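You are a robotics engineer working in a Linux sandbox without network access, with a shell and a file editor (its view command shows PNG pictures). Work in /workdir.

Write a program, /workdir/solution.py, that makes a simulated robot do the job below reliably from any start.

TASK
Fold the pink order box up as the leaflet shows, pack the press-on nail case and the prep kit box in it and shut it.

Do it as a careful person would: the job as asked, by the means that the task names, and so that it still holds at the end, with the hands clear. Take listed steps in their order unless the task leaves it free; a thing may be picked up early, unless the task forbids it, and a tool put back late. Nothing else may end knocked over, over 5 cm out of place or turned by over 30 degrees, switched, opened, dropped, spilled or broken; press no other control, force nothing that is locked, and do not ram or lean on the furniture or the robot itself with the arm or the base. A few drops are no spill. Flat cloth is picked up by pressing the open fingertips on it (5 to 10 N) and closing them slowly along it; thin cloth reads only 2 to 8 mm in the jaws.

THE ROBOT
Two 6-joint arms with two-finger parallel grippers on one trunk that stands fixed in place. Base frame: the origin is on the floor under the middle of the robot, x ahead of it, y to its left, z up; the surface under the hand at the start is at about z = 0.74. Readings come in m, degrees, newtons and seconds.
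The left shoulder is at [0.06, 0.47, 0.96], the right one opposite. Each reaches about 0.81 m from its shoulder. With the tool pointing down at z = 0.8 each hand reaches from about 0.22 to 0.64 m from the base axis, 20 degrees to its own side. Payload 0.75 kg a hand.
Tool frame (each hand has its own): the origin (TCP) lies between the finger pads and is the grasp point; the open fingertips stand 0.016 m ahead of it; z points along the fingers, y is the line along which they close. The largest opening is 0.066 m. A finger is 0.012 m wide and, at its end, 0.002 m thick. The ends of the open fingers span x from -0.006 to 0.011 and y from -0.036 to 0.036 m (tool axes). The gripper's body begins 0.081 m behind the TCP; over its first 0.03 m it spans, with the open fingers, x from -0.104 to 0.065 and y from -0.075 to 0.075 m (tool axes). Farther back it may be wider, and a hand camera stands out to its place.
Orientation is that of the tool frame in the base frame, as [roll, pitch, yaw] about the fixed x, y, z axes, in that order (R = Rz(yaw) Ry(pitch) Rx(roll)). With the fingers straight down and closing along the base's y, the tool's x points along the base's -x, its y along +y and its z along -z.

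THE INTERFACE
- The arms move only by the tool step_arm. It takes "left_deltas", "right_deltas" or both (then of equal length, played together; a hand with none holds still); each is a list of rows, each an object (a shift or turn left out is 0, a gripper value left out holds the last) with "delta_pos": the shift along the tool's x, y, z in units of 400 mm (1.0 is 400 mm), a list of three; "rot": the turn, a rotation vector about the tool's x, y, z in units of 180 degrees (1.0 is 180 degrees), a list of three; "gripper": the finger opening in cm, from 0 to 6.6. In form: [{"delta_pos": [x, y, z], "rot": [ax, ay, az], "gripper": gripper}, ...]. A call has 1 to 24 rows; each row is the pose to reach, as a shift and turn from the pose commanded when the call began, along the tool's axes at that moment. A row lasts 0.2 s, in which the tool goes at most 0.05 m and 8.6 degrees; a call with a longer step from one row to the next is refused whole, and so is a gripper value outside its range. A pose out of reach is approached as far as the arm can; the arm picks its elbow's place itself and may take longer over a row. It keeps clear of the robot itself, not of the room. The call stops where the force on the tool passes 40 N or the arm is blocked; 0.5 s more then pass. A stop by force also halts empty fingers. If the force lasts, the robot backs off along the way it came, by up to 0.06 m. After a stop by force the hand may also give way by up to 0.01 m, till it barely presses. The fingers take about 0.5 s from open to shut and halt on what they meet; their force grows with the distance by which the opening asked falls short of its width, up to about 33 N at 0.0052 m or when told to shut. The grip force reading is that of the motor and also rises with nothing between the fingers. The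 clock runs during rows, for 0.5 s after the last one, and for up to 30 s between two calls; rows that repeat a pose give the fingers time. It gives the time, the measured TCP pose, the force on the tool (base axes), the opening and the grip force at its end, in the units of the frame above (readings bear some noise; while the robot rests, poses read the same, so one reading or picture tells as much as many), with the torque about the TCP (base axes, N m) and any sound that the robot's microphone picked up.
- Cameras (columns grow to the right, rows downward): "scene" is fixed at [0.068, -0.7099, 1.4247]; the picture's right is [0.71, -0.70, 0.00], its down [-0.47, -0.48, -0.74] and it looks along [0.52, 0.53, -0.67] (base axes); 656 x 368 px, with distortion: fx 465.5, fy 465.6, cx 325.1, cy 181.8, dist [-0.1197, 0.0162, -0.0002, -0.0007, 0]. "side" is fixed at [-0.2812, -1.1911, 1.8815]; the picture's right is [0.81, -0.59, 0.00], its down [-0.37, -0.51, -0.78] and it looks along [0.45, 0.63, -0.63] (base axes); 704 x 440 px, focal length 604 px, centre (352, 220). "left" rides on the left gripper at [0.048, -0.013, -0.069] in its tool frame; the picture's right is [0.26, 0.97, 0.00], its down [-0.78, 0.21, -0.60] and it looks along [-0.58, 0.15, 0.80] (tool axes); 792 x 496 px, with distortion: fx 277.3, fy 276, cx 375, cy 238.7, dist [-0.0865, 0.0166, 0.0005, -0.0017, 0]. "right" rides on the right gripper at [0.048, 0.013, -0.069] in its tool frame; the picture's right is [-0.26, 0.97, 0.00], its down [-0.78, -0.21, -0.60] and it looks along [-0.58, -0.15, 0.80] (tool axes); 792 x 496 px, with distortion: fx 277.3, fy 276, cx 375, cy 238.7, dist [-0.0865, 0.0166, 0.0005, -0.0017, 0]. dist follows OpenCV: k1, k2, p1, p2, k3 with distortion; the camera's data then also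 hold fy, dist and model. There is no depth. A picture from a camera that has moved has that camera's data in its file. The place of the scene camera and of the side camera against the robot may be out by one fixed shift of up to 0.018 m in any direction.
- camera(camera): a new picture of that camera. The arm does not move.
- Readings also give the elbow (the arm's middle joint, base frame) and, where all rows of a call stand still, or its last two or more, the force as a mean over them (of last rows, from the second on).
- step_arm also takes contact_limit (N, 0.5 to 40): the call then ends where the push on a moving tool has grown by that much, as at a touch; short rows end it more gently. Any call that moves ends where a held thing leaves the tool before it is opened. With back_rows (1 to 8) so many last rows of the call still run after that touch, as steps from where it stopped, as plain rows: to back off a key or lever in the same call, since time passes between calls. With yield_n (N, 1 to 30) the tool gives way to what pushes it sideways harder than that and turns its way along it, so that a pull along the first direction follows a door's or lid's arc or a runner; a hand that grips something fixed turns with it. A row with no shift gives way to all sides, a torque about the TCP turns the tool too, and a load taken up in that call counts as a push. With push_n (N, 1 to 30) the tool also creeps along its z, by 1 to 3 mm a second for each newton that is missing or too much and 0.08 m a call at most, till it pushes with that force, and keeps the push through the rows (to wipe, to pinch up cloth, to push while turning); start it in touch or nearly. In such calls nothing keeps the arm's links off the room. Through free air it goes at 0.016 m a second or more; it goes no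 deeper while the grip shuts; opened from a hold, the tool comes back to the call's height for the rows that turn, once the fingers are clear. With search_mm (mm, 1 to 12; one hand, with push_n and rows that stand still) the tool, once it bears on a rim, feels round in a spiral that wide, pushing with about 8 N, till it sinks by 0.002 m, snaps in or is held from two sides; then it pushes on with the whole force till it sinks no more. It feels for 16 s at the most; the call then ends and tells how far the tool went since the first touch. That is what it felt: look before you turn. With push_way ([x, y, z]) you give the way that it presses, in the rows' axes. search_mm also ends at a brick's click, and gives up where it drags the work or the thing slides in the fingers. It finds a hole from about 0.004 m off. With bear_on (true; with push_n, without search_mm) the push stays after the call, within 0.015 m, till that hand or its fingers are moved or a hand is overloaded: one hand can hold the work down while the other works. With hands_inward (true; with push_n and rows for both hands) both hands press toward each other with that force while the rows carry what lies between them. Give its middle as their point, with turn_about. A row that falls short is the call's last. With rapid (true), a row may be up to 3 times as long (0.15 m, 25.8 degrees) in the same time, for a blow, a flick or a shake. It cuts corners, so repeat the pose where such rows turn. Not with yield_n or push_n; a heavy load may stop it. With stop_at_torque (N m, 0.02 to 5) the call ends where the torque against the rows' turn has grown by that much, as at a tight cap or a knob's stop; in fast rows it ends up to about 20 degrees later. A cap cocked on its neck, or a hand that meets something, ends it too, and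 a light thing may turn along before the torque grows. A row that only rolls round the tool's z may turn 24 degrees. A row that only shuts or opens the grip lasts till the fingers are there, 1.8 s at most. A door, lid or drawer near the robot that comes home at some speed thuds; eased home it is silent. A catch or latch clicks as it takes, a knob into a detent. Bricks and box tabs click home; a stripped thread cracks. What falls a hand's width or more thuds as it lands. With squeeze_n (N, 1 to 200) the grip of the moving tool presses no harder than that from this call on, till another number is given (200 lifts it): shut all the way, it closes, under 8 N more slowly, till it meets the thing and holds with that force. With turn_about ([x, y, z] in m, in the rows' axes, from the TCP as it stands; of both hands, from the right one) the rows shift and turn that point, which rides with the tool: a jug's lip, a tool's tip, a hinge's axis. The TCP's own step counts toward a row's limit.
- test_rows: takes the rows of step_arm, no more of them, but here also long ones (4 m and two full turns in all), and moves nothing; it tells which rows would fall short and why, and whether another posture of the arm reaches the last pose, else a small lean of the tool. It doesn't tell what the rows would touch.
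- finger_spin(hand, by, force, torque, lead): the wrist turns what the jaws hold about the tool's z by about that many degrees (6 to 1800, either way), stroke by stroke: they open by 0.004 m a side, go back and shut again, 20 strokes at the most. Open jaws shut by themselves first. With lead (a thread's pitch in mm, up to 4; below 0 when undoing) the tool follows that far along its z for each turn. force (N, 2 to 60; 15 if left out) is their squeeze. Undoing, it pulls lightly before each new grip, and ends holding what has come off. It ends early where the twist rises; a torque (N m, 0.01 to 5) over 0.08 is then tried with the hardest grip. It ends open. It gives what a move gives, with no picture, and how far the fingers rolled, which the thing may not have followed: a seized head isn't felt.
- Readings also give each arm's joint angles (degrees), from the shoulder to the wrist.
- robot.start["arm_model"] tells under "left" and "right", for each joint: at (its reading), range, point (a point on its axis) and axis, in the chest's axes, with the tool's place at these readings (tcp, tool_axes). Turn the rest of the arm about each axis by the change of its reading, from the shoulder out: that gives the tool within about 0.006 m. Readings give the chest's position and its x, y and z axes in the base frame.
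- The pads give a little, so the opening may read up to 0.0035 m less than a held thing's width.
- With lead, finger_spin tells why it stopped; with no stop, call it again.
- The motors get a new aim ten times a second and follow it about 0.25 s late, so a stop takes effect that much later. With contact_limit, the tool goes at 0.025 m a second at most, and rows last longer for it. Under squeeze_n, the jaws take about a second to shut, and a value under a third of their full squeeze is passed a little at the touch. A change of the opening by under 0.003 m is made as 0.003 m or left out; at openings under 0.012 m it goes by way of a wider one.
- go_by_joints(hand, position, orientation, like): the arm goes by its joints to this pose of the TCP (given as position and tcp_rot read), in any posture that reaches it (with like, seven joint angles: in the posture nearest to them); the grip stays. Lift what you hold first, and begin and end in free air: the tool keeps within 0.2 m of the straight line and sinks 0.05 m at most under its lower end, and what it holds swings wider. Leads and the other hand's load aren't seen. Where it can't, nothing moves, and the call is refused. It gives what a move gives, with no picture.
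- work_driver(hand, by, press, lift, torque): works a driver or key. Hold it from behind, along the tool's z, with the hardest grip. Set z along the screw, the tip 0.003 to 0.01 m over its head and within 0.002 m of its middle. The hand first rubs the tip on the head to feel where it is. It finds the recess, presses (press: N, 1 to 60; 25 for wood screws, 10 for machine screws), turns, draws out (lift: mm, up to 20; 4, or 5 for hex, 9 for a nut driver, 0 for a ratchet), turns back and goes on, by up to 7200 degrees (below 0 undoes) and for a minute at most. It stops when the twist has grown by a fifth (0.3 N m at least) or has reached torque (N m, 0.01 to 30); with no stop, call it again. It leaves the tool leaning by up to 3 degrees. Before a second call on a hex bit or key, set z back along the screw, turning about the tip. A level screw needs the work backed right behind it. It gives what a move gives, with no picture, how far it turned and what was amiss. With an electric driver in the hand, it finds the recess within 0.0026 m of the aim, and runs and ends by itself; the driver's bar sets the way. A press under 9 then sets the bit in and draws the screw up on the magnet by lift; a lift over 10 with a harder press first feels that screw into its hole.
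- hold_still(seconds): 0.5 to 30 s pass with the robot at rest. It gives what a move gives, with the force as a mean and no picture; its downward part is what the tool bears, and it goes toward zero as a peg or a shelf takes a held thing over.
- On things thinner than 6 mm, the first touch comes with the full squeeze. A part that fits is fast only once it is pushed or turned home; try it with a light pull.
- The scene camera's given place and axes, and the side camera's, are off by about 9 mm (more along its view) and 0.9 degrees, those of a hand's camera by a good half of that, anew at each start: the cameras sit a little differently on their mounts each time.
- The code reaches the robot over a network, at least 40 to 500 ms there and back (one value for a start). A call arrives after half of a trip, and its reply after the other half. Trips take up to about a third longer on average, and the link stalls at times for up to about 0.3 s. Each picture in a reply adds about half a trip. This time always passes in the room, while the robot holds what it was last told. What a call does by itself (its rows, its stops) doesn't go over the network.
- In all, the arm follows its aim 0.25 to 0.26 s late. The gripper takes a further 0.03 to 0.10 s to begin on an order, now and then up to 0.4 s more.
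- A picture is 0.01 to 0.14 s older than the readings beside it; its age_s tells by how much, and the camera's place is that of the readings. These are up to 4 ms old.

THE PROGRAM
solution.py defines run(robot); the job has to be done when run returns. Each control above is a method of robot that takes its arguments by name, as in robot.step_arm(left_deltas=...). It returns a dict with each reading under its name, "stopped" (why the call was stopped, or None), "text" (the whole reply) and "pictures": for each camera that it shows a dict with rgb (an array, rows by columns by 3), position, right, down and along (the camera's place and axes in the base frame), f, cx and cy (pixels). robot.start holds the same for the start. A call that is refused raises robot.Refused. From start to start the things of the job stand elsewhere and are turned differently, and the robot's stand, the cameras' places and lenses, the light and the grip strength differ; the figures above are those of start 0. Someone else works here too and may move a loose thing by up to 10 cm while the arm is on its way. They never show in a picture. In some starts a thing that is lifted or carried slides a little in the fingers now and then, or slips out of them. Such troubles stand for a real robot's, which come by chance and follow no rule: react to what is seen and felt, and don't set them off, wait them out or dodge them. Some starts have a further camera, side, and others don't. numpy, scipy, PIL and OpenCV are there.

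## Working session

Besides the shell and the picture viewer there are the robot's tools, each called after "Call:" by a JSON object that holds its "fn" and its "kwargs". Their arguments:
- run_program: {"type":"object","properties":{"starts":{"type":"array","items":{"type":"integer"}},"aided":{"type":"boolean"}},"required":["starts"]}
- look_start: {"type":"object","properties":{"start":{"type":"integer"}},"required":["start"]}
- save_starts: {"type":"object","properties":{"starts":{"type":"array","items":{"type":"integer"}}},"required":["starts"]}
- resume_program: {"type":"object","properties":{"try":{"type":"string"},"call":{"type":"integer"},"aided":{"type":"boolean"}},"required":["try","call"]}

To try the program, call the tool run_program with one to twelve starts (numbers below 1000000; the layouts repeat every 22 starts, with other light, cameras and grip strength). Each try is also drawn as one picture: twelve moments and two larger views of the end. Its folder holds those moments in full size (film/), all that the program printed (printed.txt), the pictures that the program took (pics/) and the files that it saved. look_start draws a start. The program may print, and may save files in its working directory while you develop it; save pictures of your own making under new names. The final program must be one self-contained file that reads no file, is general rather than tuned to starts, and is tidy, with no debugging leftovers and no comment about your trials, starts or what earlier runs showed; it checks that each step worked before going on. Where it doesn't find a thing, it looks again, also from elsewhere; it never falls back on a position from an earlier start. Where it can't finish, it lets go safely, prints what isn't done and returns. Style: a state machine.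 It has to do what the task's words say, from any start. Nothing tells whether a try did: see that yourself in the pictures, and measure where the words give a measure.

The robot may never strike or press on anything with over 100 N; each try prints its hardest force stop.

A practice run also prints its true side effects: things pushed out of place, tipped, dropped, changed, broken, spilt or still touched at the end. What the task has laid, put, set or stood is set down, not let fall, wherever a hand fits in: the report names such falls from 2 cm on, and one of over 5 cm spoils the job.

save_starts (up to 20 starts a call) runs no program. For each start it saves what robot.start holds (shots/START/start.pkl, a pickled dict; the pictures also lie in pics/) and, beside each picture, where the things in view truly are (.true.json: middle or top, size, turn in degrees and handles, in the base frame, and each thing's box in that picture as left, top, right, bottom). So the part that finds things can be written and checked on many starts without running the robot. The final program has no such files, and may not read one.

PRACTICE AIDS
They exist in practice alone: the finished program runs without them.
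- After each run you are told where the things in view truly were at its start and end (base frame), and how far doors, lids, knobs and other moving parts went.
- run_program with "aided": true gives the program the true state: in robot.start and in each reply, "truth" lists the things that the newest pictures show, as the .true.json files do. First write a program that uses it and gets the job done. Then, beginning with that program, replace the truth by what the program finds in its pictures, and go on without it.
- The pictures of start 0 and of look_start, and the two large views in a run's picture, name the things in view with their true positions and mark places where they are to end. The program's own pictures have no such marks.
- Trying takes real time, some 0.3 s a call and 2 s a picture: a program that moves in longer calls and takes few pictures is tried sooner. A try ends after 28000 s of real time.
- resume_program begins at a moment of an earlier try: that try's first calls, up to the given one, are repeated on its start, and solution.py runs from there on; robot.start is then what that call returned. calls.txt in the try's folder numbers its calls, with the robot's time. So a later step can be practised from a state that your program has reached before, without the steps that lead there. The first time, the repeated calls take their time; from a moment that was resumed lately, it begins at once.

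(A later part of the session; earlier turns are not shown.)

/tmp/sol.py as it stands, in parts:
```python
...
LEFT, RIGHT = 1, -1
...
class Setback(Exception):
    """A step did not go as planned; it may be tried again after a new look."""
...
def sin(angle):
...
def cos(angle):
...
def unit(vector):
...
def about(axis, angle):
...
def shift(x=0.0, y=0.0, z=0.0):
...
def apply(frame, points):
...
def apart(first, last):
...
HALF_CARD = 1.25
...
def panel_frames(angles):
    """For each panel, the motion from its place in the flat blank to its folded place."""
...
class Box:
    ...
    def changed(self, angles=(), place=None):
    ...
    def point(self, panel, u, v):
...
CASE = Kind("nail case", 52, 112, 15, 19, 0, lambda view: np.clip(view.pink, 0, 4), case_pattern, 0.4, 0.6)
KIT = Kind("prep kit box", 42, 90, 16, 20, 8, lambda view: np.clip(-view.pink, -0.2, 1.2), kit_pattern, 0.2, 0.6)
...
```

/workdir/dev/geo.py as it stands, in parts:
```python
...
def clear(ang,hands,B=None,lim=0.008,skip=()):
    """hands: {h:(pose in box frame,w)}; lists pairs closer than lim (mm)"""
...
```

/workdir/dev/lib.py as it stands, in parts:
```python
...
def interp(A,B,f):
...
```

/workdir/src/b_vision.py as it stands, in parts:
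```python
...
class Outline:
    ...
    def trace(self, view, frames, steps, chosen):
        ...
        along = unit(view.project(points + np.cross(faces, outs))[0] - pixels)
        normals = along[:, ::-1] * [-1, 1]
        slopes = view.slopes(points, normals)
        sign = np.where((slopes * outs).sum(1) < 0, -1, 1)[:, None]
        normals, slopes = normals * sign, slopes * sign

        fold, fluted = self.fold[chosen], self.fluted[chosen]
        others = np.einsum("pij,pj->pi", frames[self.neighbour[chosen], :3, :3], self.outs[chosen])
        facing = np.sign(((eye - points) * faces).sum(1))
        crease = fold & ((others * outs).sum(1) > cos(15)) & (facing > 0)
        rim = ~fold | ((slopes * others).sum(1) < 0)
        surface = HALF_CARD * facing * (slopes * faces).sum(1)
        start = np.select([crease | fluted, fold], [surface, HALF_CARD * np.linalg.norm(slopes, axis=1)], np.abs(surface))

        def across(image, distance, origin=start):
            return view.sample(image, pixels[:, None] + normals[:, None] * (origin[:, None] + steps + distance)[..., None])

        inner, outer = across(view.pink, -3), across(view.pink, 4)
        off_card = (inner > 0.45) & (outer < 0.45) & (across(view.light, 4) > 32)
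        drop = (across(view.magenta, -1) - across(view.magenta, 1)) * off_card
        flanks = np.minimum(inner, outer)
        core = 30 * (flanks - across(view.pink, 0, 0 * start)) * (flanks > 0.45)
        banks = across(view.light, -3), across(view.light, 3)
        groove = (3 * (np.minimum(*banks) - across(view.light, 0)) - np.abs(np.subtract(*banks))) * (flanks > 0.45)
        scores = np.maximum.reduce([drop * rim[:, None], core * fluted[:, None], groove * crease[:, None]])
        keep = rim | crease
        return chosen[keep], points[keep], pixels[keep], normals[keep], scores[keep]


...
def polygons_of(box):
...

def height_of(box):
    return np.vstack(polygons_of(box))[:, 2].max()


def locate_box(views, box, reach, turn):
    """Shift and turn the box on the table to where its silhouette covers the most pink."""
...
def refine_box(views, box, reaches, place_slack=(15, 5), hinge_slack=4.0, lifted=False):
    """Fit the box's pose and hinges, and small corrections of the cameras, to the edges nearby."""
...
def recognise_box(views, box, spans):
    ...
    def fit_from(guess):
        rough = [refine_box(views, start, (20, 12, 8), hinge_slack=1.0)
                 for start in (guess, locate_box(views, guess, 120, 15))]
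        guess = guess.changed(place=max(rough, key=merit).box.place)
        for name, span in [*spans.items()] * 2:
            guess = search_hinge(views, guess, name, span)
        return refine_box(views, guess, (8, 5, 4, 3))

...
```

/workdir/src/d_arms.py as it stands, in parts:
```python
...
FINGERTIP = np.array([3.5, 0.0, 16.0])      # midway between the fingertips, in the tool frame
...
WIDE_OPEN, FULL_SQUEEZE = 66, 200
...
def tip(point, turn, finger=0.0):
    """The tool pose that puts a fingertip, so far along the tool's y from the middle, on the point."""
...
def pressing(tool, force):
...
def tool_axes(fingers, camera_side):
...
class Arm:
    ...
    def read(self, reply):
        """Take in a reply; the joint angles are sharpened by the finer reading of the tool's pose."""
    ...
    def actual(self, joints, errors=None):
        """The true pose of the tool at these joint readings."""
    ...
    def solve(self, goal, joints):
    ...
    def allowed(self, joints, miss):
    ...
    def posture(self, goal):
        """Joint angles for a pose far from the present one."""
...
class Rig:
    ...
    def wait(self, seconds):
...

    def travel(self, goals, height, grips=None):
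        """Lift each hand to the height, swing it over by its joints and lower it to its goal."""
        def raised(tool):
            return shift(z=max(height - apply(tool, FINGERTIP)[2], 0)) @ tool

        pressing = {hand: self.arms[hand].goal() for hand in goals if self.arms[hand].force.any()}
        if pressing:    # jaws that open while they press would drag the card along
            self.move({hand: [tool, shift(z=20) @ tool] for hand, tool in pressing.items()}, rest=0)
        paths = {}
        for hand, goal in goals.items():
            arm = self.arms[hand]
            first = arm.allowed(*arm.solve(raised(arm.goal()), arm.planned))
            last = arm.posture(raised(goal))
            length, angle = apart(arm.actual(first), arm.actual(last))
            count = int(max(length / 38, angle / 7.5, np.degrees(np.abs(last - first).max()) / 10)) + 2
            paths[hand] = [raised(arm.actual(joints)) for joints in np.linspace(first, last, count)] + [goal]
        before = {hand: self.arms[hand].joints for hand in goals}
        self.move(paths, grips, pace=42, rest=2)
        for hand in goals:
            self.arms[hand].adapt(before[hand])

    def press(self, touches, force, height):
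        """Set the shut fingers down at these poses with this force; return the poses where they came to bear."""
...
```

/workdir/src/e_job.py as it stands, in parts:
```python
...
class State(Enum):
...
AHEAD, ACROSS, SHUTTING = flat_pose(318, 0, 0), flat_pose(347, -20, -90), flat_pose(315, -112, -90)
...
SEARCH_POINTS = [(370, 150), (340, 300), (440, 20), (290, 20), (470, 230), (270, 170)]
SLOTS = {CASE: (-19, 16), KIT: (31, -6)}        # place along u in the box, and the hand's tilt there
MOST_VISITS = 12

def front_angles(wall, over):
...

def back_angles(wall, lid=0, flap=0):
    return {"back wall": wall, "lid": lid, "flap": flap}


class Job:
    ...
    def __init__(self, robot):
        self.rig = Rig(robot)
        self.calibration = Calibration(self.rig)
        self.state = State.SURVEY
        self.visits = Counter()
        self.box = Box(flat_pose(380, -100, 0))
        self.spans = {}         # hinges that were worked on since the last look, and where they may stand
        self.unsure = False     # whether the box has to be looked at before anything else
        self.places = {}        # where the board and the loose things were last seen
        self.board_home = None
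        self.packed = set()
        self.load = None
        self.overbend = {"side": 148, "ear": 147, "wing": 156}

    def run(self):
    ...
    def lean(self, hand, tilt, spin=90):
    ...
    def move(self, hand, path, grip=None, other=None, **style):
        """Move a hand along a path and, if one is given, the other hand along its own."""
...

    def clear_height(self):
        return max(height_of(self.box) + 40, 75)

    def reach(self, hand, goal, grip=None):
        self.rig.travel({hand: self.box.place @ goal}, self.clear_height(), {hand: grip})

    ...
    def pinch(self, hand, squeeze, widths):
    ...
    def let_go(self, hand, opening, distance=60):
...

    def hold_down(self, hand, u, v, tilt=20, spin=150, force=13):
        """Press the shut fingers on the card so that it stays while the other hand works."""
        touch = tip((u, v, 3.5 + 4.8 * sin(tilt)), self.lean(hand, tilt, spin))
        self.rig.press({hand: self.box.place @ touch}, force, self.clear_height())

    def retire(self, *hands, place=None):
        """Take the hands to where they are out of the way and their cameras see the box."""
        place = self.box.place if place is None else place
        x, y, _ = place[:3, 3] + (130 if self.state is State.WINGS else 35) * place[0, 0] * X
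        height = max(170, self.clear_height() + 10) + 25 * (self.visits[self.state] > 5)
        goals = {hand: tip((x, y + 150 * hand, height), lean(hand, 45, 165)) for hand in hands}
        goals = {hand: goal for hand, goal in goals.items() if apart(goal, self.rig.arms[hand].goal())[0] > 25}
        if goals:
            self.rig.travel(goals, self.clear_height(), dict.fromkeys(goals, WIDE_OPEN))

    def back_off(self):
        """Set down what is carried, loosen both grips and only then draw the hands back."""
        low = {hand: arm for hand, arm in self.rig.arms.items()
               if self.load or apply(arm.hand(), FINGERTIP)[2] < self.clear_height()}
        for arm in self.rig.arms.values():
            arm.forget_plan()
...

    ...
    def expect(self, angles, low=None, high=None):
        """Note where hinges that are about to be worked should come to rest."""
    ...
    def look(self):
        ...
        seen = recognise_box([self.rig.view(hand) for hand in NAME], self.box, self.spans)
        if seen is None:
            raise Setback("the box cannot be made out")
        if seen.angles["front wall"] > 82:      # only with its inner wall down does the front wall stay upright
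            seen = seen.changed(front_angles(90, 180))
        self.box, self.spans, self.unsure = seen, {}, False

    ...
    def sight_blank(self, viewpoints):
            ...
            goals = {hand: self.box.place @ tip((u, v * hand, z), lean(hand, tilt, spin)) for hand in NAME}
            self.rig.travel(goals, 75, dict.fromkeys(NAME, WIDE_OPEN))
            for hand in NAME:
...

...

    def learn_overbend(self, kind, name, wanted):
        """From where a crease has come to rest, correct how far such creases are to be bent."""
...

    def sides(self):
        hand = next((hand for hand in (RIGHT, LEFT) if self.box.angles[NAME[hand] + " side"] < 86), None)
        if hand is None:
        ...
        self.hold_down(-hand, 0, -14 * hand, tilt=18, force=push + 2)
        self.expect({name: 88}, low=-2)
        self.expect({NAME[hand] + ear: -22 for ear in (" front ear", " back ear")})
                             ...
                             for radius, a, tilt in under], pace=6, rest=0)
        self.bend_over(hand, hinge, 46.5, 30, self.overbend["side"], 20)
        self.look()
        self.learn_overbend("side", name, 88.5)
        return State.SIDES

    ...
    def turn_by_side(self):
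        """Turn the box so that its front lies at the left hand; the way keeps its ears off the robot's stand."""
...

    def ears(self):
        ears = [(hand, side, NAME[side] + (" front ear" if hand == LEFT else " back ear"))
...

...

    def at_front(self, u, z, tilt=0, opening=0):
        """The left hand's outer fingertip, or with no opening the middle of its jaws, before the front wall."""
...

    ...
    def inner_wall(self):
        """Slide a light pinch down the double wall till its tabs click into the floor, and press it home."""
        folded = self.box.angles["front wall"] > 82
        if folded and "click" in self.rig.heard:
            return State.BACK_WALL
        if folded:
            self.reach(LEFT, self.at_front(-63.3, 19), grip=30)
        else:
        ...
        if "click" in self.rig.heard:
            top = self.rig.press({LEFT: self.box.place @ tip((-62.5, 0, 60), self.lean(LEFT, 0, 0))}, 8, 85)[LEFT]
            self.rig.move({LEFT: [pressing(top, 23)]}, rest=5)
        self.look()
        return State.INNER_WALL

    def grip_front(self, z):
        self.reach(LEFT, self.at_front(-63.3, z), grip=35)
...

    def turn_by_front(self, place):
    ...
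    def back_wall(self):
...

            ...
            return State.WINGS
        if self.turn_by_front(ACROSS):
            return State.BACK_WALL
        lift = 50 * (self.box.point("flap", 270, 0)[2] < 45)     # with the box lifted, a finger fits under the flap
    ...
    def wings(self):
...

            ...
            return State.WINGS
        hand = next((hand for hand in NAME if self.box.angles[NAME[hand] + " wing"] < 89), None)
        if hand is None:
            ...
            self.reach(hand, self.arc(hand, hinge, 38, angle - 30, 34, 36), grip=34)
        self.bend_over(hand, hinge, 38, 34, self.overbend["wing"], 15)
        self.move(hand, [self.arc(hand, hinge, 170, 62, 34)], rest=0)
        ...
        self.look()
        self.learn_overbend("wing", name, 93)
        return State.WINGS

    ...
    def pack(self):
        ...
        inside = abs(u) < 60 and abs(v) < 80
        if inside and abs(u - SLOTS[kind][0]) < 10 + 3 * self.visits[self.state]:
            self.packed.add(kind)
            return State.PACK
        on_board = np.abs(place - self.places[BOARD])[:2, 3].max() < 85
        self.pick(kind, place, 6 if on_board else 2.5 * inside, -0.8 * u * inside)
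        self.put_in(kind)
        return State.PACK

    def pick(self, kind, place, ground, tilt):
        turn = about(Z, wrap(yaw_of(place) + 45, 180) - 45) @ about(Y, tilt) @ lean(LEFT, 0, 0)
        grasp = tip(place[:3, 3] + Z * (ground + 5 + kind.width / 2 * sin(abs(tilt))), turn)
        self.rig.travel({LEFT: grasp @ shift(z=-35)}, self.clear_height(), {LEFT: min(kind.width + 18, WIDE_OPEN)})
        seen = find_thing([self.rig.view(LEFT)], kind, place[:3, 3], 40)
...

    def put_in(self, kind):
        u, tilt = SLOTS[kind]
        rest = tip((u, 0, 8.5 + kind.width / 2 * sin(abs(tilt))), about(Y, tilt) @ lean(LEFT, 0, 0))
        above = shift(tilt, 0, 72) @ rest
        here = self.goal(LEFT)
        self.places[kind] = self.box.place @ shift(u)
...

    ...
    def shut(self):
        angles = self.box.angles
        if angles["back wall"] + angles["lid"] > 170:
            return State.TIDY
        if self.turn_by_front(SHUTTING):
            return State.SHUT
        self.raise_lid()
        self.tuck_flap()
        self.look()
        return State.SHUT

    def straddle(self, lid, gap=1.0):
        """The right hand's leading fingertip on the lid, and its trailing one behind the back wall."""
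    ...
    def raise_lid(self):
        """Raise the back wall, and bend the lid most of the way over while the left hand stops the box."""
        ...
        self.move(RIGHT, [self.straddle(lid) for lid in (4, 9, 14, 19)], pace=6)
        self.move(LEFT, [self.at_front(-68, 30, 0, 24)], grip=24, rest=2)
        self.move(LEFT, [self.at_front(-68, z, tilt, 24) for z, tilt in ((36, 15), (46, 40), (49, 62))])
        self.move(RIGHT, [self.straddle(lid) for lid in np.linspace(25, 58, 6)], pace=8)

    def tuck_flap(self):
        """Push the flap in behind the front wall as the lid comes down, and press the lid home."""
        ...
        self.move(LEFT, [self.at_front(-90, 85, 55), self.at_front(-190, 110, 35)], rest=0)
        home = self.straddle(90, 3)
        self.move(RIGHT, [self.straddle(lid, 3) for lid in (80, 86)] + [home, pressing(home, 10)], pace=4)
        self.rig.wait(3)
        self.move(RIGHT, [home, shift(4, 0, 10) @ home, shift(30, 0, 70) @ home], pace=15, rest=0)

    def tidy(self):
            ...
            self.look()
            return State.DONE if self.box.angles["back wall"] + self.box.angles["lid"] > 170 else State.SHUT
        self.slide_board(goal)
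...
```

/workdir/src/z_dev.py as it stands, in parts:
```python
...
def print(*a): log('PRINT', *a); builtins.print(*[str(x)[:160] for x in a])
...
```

```bash
cd /workdir; python3 - <<'E'
def rep(a,b,n=1):
    global s
    assert s.count(a)==n,(a,s.count(a)); s=s.replace(a,b)
p='src/b_vision.py'; s=open(p).read()
rep("""        facing = np.sign(((eye - points) * faces).sum(1))
""","""        slant = (unit(eye - points) * faces).sum(1)
        facing = np.sign(slant)
""")
rep("""        scores = np.maximum.reduce([drop * rim[:, None],""","""        distinct = rim & (fold | (np.abs(slant) > 0.1))     # a panel seen edge-on has its outline on its own fold
        scores = np.maximum.reduce([drop * distinct[:, None],""")
rep("""        rough = [refine_box(views, start, (20, 12, 8), hinge_slack=1.0)
                 for start in (guess, locate_box(views, guess, 120, 15))]
        guess = guess.changed(place=max(rough, key=merit).box.place)
""","""        rough = [refine_box(views, start, (20, 12, 8, 5), hinge_slack=1.5)
                 for start in (guess, locate_box(views, guess, 130, 15))]
        guess = max(rough, key=merit).box.changed({name: guess.angles[name] for name in spans})
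""")
rep("""def height_of(box):
    return np.vstack(polygons_of(box))[:, 2].max()


""","")
open(p,'w').write(s)

p='src/d_arms.py'; s=open(p).read()
i=s.index("    def travel("); j=s.index("        before = {hand: self.arms[hand].joints for hand in goals}")
s=s[:i]+'''    def travel(self, goals, height, grips=None):
        """Lift each hand to its height(hand), swing it over by its joints and lower it to its goal."""
        def raised(hand, tool):
            return shift(z=max(height(hand) - apply(tool, FINGERTIP)[2], 0)) @ tool

        bearing = {hand: self.arms[hand].goal() for hand in goals if self.arms[hand].force.any()}
        if bearing:     # jaws that open down there would drag the card along
            self.move({hand: [tool, raised(hand, tool)] for hand, tool in bearing.items()}, rest=0)
        paths = {}
        for hand, goal in goals.items():
            arm = self.arms[hand]
            first = arm.allowed(*arm.solve(raised(hand, arm.goal()), arm.planned))
            last = arm.posture(raised(hand, goal))
            length, angle = apart(arm.actual(first), arm.actual(last))
            count = int(max(length / 38, angle / 7.5, np.degrees(np.abs(last - first).max()) / 10)) + 2
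            paths[hand] = [raised(hand, arm.actual(joints)) for joints in np.linspace(first, last, count)] + [goal]
'''+s[j:]
open(p,'w').write(s)

p='src/e_job.py'; s=open(p).read()
rep("""SLOTS = {CASE: (-19, 16), KIT: (31, -6)}        # place along u in the box, and the hand's tilt there
""","""SLOTS = {CASE: (-15, 16), KIT: (38, -8)}        # place along u in the box, and how far off that the way down begins
OVERBEND = {"side": 152, "ear": 150, "wing": 158}       # how far a crease is bent so that it springs back to upright
""")
rep("""        self.overbend = {"side": 148, "ear": 147, "wing": 156}
""","""        self.extra_bend = Counter()
""")
rep("""    def clear_height(self):
        return max(height_of(self.box) + 40, 75)
""","""    def clear_height(self, hand):
        \"\"\"How high the fingertips have to be to pass over the box, but for what lies far on the other hand's side.\"\"\"
        _, y, z = np.vstack(polygons_of(self.box)).T
        return max(z[hand * (y - self.box.place[1, 3]) > -75].max() + 40, 75)
""")
rep("""    def hold_down(self, hand, u, v, tilt=20, spin=150, force=13):""","""    def hold_down(self, hand, u, v, z=0, tilt=20, spin=150, force=13):""")
rep("touch = tip((u, v, 3.5 + 4.8 * sin(tilt))","touch = tip((u, v, z + 3.5 + 4.8 * sin(tilt))")
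rep("""        height = max(170, self.clear_height() + 10) + 25 * (self.visits[self.state] > 5)
        goals = {hand: tip((x, y + 150 * hand, height), lean(hand, 45, 165)) for hand in hands}
""","""        goals = {hand: tip((x, y + 150 * hand, max(self.viewing_height, self.clear_height(hand) + 10)),
                           lean(hand, 45, 165)) for hand in hands}
""")
rep("""        self.unsure = False     #""","""        self.viewing_height = 170
        self.unsure = False     #""")
rep("""        if seen is None:
            raise Setback("the box cannot be made out")
        if seen.angles["front wall"] > 82:      # only with its inner wall down does the front wall stay upright
            seen = seen.changed(front_angles(90, 180))
""","""        self.viewing_height = min(self.viewing_height + 35, 275) if seen is None else 170
        if seen is None:
            raise Setback("the box cannot be made out")
        if is_locked(seen):
            seen = seen.changed({**front_angles(90, 180), "left front ear": 90, "right front ear": 90})
""")
rep("""def back_angles(""","""def is_locked(box):
    \"\"\"Only with its inner wall down does the front wall stay upright.\"\"\"
    return box.angles["front wall"] > 82


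def is_shut(box):
    return box.angles["back wall"] + box.angles["lid"] > 170


def back_angles(""")
rep("""        folded = self.box.angles["front wall"] > 82
        if folded and "click" in self.rig.heard:
            return State.BACK_WALL
        if folded:
""","""        if is_locked(self.box) and "click" in self.rig.heard:
            return State.BACK_WALL
        if is_locked(self.box):
""")
rep("[2] < self.clear_height()}","[2] < self.clear_height(hand)}")
s=s.replace("self.clear_height()","self.clear_height")
rep("self.rig.travel(goals, 75, ","self.rig.travel(goals, self.clear_height, ")
rep("""            top = self.rig.press({LEFT: self.box.place @ tip((-62.5, 0, 60), self.lean(LEFT, 0, 0))}, 8, 85)[LEFT]
            self.rig.move({LEFT: [pressing(top, 23)]}, rest=5)
""","""            self.press_on_front(-62.5, 23)
""")
rep("""    def grip_front(self, z):""","""    def press_on_front(self, u, force):
        touch = self.box.place @ tip((u, 0, 60), self.lean(LEFT, 0, 0))
        touch = self.rig.press({LEFT: touch}, 8, self.clear_height)[LEFT]
        self.rig.move({LEFT: [pressing(touch, force)]}, rest=5)

    def grip_front(self, z):""")
# overbend
i=s.index("    def learn_overbend("); j=s.index("    def sides(")
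s=s[:i]+'''    def overbend(self, name):
        return min(OVERBEND[name.split()[-1]] + self.extra_bend[name], 164)

    def learn_overbend(self, name, wanted):
        """A crease that has come to rest a little short is bent farther the next time."""
        if 0 < wanted - self.box.angles[name] < 25:
            self.extra_bend[name] += 0.8 * (wanted - self.box.angles[name])

'''+s[j:]
rep('" side"] < 86), None)','" side"] < 87.5), None)')
rep('self.expect({name: 88}, low=-2)','self.expect({name: 90}, low=-2)')
rep('self.overbend["side"], 20)','self.overbend(name), 20)')
rep('self.learn_overbend("side", name, 88.5)','self.learn_overbend(name, 90)')
rep('self.overbend["wing"], 15)','self.overbend(name), 15)')
rep('self.learn_overbend("wing", name, 93)','self.learn_overbend(name, 93)')
rep('" wing"] < 89), None)','" wing"] < 88.5), None)')
i=s.index("    def ears("); j=s.index("    def at_front(")
s=s[:i]+'''    def open_ears(self):
        """The ears that stand out so far that they would jam their wall, each with its hand and its side."""
        ears = [(hand, side, NAME[side] + (" front ear" if hand == LEFT else " back ear"))
                for hand in NAME for side in NAME]
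        return [ear for ear in ears if self.box.angles[ear[2]] < 79.5]

    def ears(self):
        ears = self.open_ears()
        if not ears:
            return State.FRONT_WALL
        if self.turn_by_side():
            return State.EARS
        hand = ears[0][0]
        ears = [ear for ear in ears if ear[0] == hand]
        self.retire(hand)
        if is_locked(self.box):
            self.hold_down(LEFT, -63, 0, 55, tilt=35)
        else:
            self.hold_down(-hand, 155 * hand, 0)
        for ear in ears:
            self.fold_ear(*ear)
        self.look()
        for _, _, name in ears:
            self.learn_overbend(name, 85)
        return State.EARS

    def fold_ear(self, hand, side, name):
        """Pinch an ear from above and swing it in; the hand stands so that its wrist has room for the swing."""
        def at(angle):
            wall = NAME[side] + " side"
            angles = {wall: np.interp(angle, (0, 90), (self.box.angles[wall], 91.5))}
            frame, turn = (panel_frames({**angles, name: own})[name] for own in (angle, max(angle, 0)))
            outward, upward = turn[:3, :3] @ X * -hand, turn[:3, :3] @ Y * side
            return tip(apply(frame, (-107.3 * hand, 118.5 * side, HALF_CARD)),
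                       tool_axes(outward * sin(8) - upward * cos(8), outward * side))

        start, end = max(self.box.angles[name], 0), self.overbend(name)
        self.reach(hand, at(self.box.angles[name]), grip=30)
        self.expect({name: 85}, low=-35)
        self.move(hand, [at(start)], grip=14, pace=8)
        self.pinch(hand, 22, (0.8, 7))
        self.move(hand, [at(angle) for angle in np.linspace(start, end, 16)[1:]])
        self.rig.wait(5)
        self.move(hand, [at(angle) for angle in np.linspace(end, 86, 6)], rest=0)
        self.let_go(hand, 25)

'''+s[j:]
rep("""        if self.turn_by_front(ACROSS):
""","""        if self.open_ears():
            return State.EARS
        if self.turn_by_front(ACROSS):
""")
rep("""        if inside and abs(u - SLOTS[kind][0]) < 10 + 3 * self.visits[self.state]:
""","""        if inside and u > SLOTS[kind][0] - 7 - self.visits[self.state] and u < SLOTS[kind][0] + 12:
""")
rep("""        self.put_in(kind)
        return State.PACK
""","""        self.put_in(kind)
        self.packed.clear()     # one thing may have shoved the other
        return State.PACK
""")
rep("""        u, tilt = SLOTS[kind]
        rest = tip((u, 0, 8.5 + kind.width / 2 * sin(abs(tilt))), about(Y, tilt) @ lean(LEFT, 0, 0))
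        above = shift(tilt, 0, 72) @ rest
""","""        \"\"\"Set the thing down on its back edge, tilted, so that the front finger needs no room.\"\"\"
        u, aside = SLOTS[kind]
        rest = tip((u, 0, 8.5 + kind.width / 2 * sin(16)), about(Y, 16) @ lean(LEFT, 0, 0))
        above = shift(aside, 0, 72) @ rest
""")
rep("""        self.pick(kind, place, 6 if on_board else 2.5 * inside, -0.8 * u * inside)
""","""        self.pick(kind, place, 6 if on_board else 2.5 * inside, max(-0.8 * u, 0) * inside, 9 if inside else 18)
""")
rep("def pick(self, kind, place, ground, tilt):","def pick(self, kind, place, ground, tilt, play):")
rep("kind.width / 2 * sin(abs(tilt))), turn)","kind.width / 2 * sin(tilt)), turn)")
rep("min(kind.width + 18, WIDE_OPEN)","min(kind.width + play, WIDE_OPEN)")
rep("""        angles = self.box.angles
        if angles["back wall"] + angles["lid"] > 170:
            return State.TIDY
        if self.turn_by_front(SHUTTING):
            return State.SHUT
        self.raise_lid()
        self.tuck_flap()
""","""        if is_shut(self.box):
            return State.TIDY
        if self.turn_by_front(SHUTTING):
            return State.SHUT
        if self.box.angles["lid"] < 22:
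            self.raise_lid()
        else:
            self.regain_lid()
        self.tuck_flap()
""")
rep("""        self.move(LEFT, [self.at_front(-68, 30, 0, 24)], grip=24, rest=2)
        self.move(LEFT, [self.at_front(-68, z, tilt, 24) for z, tilt in ((36, 15), (46, 40), (49, 62))])
        self.move(RIGHT, [self.straddle(lid) for lid in np.linspace(25, 58, 6)], pace=8)
""","""        self.move(RIGHT, [shift(z=-4) @ self.straddle(19)], other=[grip])
        self.move(LEFT, [grip], grip=24, rest=4)
        self.move(LEFT, [self.at_front(u, z, tilt, 24)      # a push low on the front wall would tip the box
                         for u, z, tilt in ((-73, 38, 15), (-73, 48, 40), (-73, 52, 62), (-68, 52, 62))])
        self.move(RIGHT, [shift(z=drop) @ self.straddle(lid) for lid, drop in np.linspace((25, -4), (58, 0), 6)], pace=8)

    def regain_lid(self):
        \"\"\"Bring a lid over that has sprung back from an earlier try, while the left hand stops the box.\"\"\"
        over = self.straddle(58)
        behind = max(self.box.point("lid", u, 0)[0] for u in (124, 246)) - 10
        self.reach(LEFT, self.at_front(-85, 52, 62, 24), grip=24)
        self.move(LEFT, [self.at_front(-68, 52, 62, 24)])
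        self.reach(RIGHT, shift(behind, 0, 30) @ over, grip=64)
        self.expect(back_angles(88, 89, 88), low=0, high=100)
        self.move(RIGHT, [shift(25, 0, 20) @ over, over], pace=8)
""")
rep("""        home = self.straddle(90, 3)
        self.move(RIGHT, [self.straddle(lid, 3) for lid in (80, 86)] + [home, pressing(home, 10)], pace=4)
        self.rig.wait(3)
        self.move(RIGHT, [home, shift(4, 0, 10) @ home, shift(30, 0, 70) @ home], pace=15, rest=0)
""","""        nearly = self.straddle(86, 3)
        self.move(RIGHT, [self.straddle(80, 3), nearly], pace=4)
        self.press_on_front(-57, 12)    # the fingertip spans the seam, so the lid ends flush with the front wall
        self.move(RIGHT, [shift(4, 0, 10) @ nearly, shift(30, 0, 70) @ nearly], pace=15, rest=0)
        self.rig.wait(3)
""")
rep("""State.DONE if self.box.angles["back wall"] + self.box.angles["lid"] > 170 else""","""State.DONE if is_shut(self.box) else""")
open(p,'w').write(s)
E
grep -n "height_of\|overbend" dev/dry2.py src/z_dev.py; cd dev; ONLY="EARS PACK SHUT" timeout 500 python3 dry2.py 3 2>&1 | tail -15 | cut -c1-200
```

```text
The box is folded, packed and shut.
EARS:ears1377/fold_ear1394/reach1076 rf-:lid=1 lf+:inner=1 rf+:lid=1 lf-:inner=1 lrail:slab=5
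EARS:ears1377/fold_ear1396 lrail:slab=5 rrail:slab=5
EARS:ears1378/look1141/retire1110 rf-:lid=1 lf+:inner=1 rf+:lid=1 lf-:inner=1
SHUT:shut1623/turn_by_front1489/grip_front1482 lrail:slab=5
SHUT:shut1626/raise_lid1647/reach1076 lf+:front=-1 lf-:inner=-1 lf+:top=2 lf-:top=2 lf+:inner=6
SHUT:shut1629/tuck_flap1685/press_on_front1478 ldummy:rrail=-15 ldummy:rhouse=0 ldummy:rcam=5
SHUT:shut1629/tuck_flap1685/press_on_front1479 ldummy:rrail=-15 ldummy:rhouse=0 ldummy:rcam=5
SHUT:shut1629/tuck_flap1686 ldummy:rrail=-15 ldummy:rf+=-9 ldummy:rcam=-1 ldummy:rhouse=3
SHUT:shut1630/look1141/retire1110 ldummy:rrail=-14 ldummy:rf+=-9 lf+:lid=-1 lf-:lid=-1 lf+:flap=-1
{'SURVEY': 14, 'CLEAR_TABLE': 25, 'FETCH_BLANK': 50, 'SIDES': 141, 'EARS': 187, 'FRONT_WALL': 51, 'INNER_WALL': 68, 'BACK_WALL': 57, 'WINGS': 123, 'PACK': 58, 'SHUT': 126, 'TIDY': 41} 942
```

```bash
cd /workdir/dev; cat > ev3.py <<'E'
"""ev3.py LIM state-prefixes runglob"""
from ev import *
lim=float(sys.argv[1]); fs=sorted(f for g in sys.argv[3:] for f in glob.glob(f'/workdir/runs/{g}/look_*.pkl') if ld(f)['true'] is not None and ld(f)['state'][:4] in sys.argv[2].split(','))
R=Pool(2).map(one,fs)
for r in R:
    if r[2]==99 or max(abs(v) for k,v in r[1].items() if 'fe' not in k and k!='over')>lim: print(r[0][:120])
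print(len(R))
E
time python3 ev3.py 5 WING,SHUT,TIDY '063_start[124]' 063_start13
```

```text
063/1/241 WINGS p(-0.7 -0.5 -0.4) sup 418 0.68 0.4s fw+5 lfe-6 rfe-6
063/1/257 WINGS p(0.1 -0.3 -0.1) sup 396 0.67 2.4s fw+5 lfe-6 rfe-6 lw-35
063/1/283 WINGS p(-0.1 -0.3 -0.3) sup 425 0.68 2.3s fw+5 lfe-6 rfe-6
063/1/310 WINGS p(-0.4 0.8 -0.1) sup 527 0.69 2.5s fw+5 lfe-6 rfe-5
063/13/414 SHUT p(0.1 0.1 -0.5) sup 323 0.70 4.8s f-26 lfe-9 rfe-6 lbe-6 rbe-4
063/13/429 TIDY p(0.1 0.2 -0.5) sup 323 0.70 0.4s f-25 lfe-8 rfe-6 lbe-6 rbe-4
063/2/285 WINGS p(0.8 0.3 -0.2) sup 389 0.71 2.4s fw+4 lfe-6 rfe-6 lw-33
063/2/422 SHUT p(-5.5 -0.3 1.2) sup 87 0.33 4.5s bw-12 lid+14 f-4 lfe-6 rfe-6 lbe+9
063/2/424 SHUT NONE
063/2/426 SHUT p(-3.3 0.6 0.1) sup 130 0.49 4.4s bw-6 lid+6 f-4 lfe-6 rfe-6
063/4/367 SHUT p(2.3 1.4 -1.4) sup 271 0.66 4.5s bw+5 lid-10 f-17 lfe-7 rfe-6 lbe-5 rbe-8
063/4/382 TIDY p(4.7 1.6 -1.2) sup 205 0.45 0.4s bw+9 lid-13 f-15 lfe-13 rfe-7 lbe-6 rbe-11
44
real	0m49.371s
user	1m31.847s
sys	0m0.479s
```

```bash
cd /workdir; ls; wc -l src/*.py; ls dev; cat src/a_model.py
```

```text
dev
pics
runs
shots
solution.py
src
start0
v.png
v2.png
  193 src/a_model.py
  360 src/b_vision.py
   67 src/c_things.py
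  338 src/d_arms.py
  744 src/e_job.py
  131 src/z_dev.py
 1833 total
__pycache__
an1.py
an2.py
an3.py
an4.py
an5.py
an6.py
an7.py
blank.py
build.py
cal.py
cam.py
cl.py
dry.py
dry2.py
ev.py
ev2.py
ev3.py
fing.py
g2.py
geo.py
geo_fit.py
h_lift.py
h_top.py
lib.py
mk.py
mont.py
o1.py
o10.py
o11.py
o12.py
o13.py
o14.py
o2.py
o3.py
o4.py
o5.py
o6.py
o7.py
o8.py
o9.py
p1.py
rig.py
s1.py
s2.py
steps.py
t1.py
t2.py
t3.py
t4.py
t5.py
t6.py
t7.py
true_poses.npy
vis.py
"""Fold the pink order box, pack the nail case and the prep kit in it, and shut it.

Lengths are in mm, angles in degrees (joint angles in radians), forces in N.
Poses are 4 x 4 matrices. The table frame is the robot's base frame, moved up to the table top.
The box frame lies under the middle of the box's floor: u toward the lid, v to the left, z up.
"""
import copy
import re
from collections import Counter, namedtuple
from enum import Enum

import cv2
import numpy as np
from scipy.optimize import least_squares
from scipy.spatial.transform import Rotation

LEFT, RIGHT = 1, -1
NAME = {LEFT: "left", RIGHT: "right"}
TABLE_TOP = np.array([0.0, 0.0, 740.0])
X, Y, Z = np.eye(3)


class Setback(Exception):
    """A step did not go as planned; it may be tried again after a new look."""


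class GiveUp(Exception):
    """The job cannot be finished."""


# ---------------------------------------------------------------- geometry

def sin(angle):
    return np.sin(np.radians(angle))


def cos(angle):
    return np.cos(np.radians(angle))


def wrap(angle, period=360):
    return (angle + period / 2) % period - period / 2


def unit(vector):
    vector = np.asarray(vector, float)
    return vector / (np.linalg.norm(vector, axis=-1, keepdims=True) + 1e-12)


def rotation(vector):
    return cv2.Rodrigues(np.array(vector, float))[0]


def rotvec(matrix):
    return Rotation.from_matrix(matrix).as_rotvec()


def about(axis, angle):
    return rotation(axis * np.radians(angle))


def pose(turn=np.eye(3), place=(0, 0, 0)):
    result = np.eye(4)
    result[:3, :3], result[:3, 3] = turn, place
    return result


def shift(x=0.0, y=0.0, z=0.0):
    return pose(place=(x, y, z))


def flat_pose(x, y, yaw):
    return pose(about(Z, yaw), (x, y, 0))


def yaw_of(frame):
    return np.degrees(np.arctan2(frame[1, 0], frame[0, 0]))


def pivot(turn, centre):
    return pose(turn, centre - turn @ centre)


def inverse(frame):
    return pose(frame[:3, :3].T, -frame[:3, :3].T @ frame[:3, 3])


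def apply(frame, points):
    return np.asarray(points, float) @ frame[:3, :3].T + frame[:3, 3]


def between(first, last, part):
    turn = first[:3, :3] @ rotation(rotvec(first[:3, :3].T @ last[:3, :3]) * part)
    return pose(turn, first[:3, 3] + (last - first)[:3, 3] * part)


def offset(first, last):
    """Shift and rotation vector that lead from one pose to another."""
    return np.r_[(last - first)[:3, 3], rotvec(last[:3, :3] @ first[:3, :3].T)]


def apart(first, last):
    change = offset(first, last)
    return np.linalg.norm(change[:3]), np.degrees(np.linalg.norm(change[3:]))


# ---------------------------------------------------------------- the card

HALF_CARD = 1.25
Panel = namedtuple("Panel", "parent hinge cuts corners")


def die_cut():
    """The panels of the flat blank. A hinge runs so that a turn about it folds the panel in."""
    def mirror(line):
        return [(u, -v) for u, v in line]

    def across(parent, u, half, cuts=(), corners=()):
        way = np.sign(u)
        return Panel(parent, [(u, way * half), (u, -way * half)],
                     list(cuts) + [mirror(cut) for cut in cuts], list(corners) + mirror(corners))

    panels = {
        "floor": Panel(None, [], [], [(u, v) for u in (-66.7, 66.7) for v in (-86.5, 86.5)]),
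        "front wall": across("floor", -66.7, 86.5, [[(-66.7, 89), (-123.6, 89)]]),
        "wall top": across("front wall", -123.6, 84.5, corners=[(-130.3, 84.3)]),
        "inner wall": across("wall top", -130.3, 84.3, [[(-130.3, 84.3), (-186, 82), (-186, 65)],
                                                        [(-189, 64), (-189, 33)], [(-186, 32), (-186, 0)]]),
        "back wall": across("floor", 66.7, 86.5, [[(66.7, 87.5), (123.7, 87.5)]]),
        "lid": across("back wall", 123.7, 82, corners=[(246.9, 82)]),
        "flap": across("lid", 246.9, 76, [[(246.9, 76), (294.5, 66), (294.5, 0)]]),
    }
    ear = [(63.3, 142.3), (104, 142.3), (122.7, 132.8), (122.7, 90.5), (63.3, 90.5)]
    wing = [(134, 94), (140, 102), (158, 117.5), (184, 131), (222, 131), (238, 83)]
    left = {
        "side": ("floor", [(-63.3, 86.5), (63.3, 86.5)], [(-63.3, 144), (63.3, 144)]),
        "front ear": ("side", [(-63.3, 90.5), (-63.3, 142.3)], [(-u, v) for u, v in ear]),
        "back ear": ("side", [(63.3, 142.3), (63.3, 90.5)], ear),
        "wing": ("lid", [(131.5, 82), (238, 82)], wing),
    }
    for name, (parent, hinge, cut) in left.items():
        prefix = parent == "side"
        panels["left " + name] = Panel("left " * prefix + parent, hinge, [cut], [])
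        panels["right " + name] = Panel("right " * prefix + parent, mirror(hinge)[::-1], [mirror(cut)], [])
    return panels


PANELS = die_cut()
HINGES = [name for name in PANELS if name != "floor"]


def on_card(points):
    """Points of the flat blank, in the card's middle plane."""
    return np.c_[np.array(points, float), np.full(len(points), HALF_CARD)]


HINGE_LINES = {name: on_card(PANELS[name].hinge) for name in HINGES}


def panel_frames(angles):
    """For each panel, the motion from its place in the flat blank to its folded place."""
    frames = {"floor": np.eye(4)}
    for name in HINGES:
        frames[name] = frames[PANELS[name].parent]
        if angles.get(name):
            start, end = HINGE_LINES[name]
            frames[name] = frames[name] @ pivot(about(unit(end - start), angles[name]), start)
    return frames


def card_point(angles, panel, u, v, inward=0.0):
    """Where a point of the flat blank lies in the box frame once the hinges stand at these angles."""
    return apply(panel_frames(angles)[panel], (u, v, HALF_CARD + inward))


class Box:
    """What is known of the box: its place in the table frame and the angle of each hinge."""

    def __init__(self, place):
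        self.place = place
        self.angles = dict.fromkeys(HINGES, 0.0)

    def changed(self, angles=(), place=None):
        other = copy.deepcopy(self)
        other.angles.update(angles)
        other.place = self.place if place is None else place
        return other

    def frames(self):
        return self.place @ np.array(list(panel_frames(self.angles).values()))

    def point(self, panel, u, v):
        return card_point(self.angles, panel, u, v)
```

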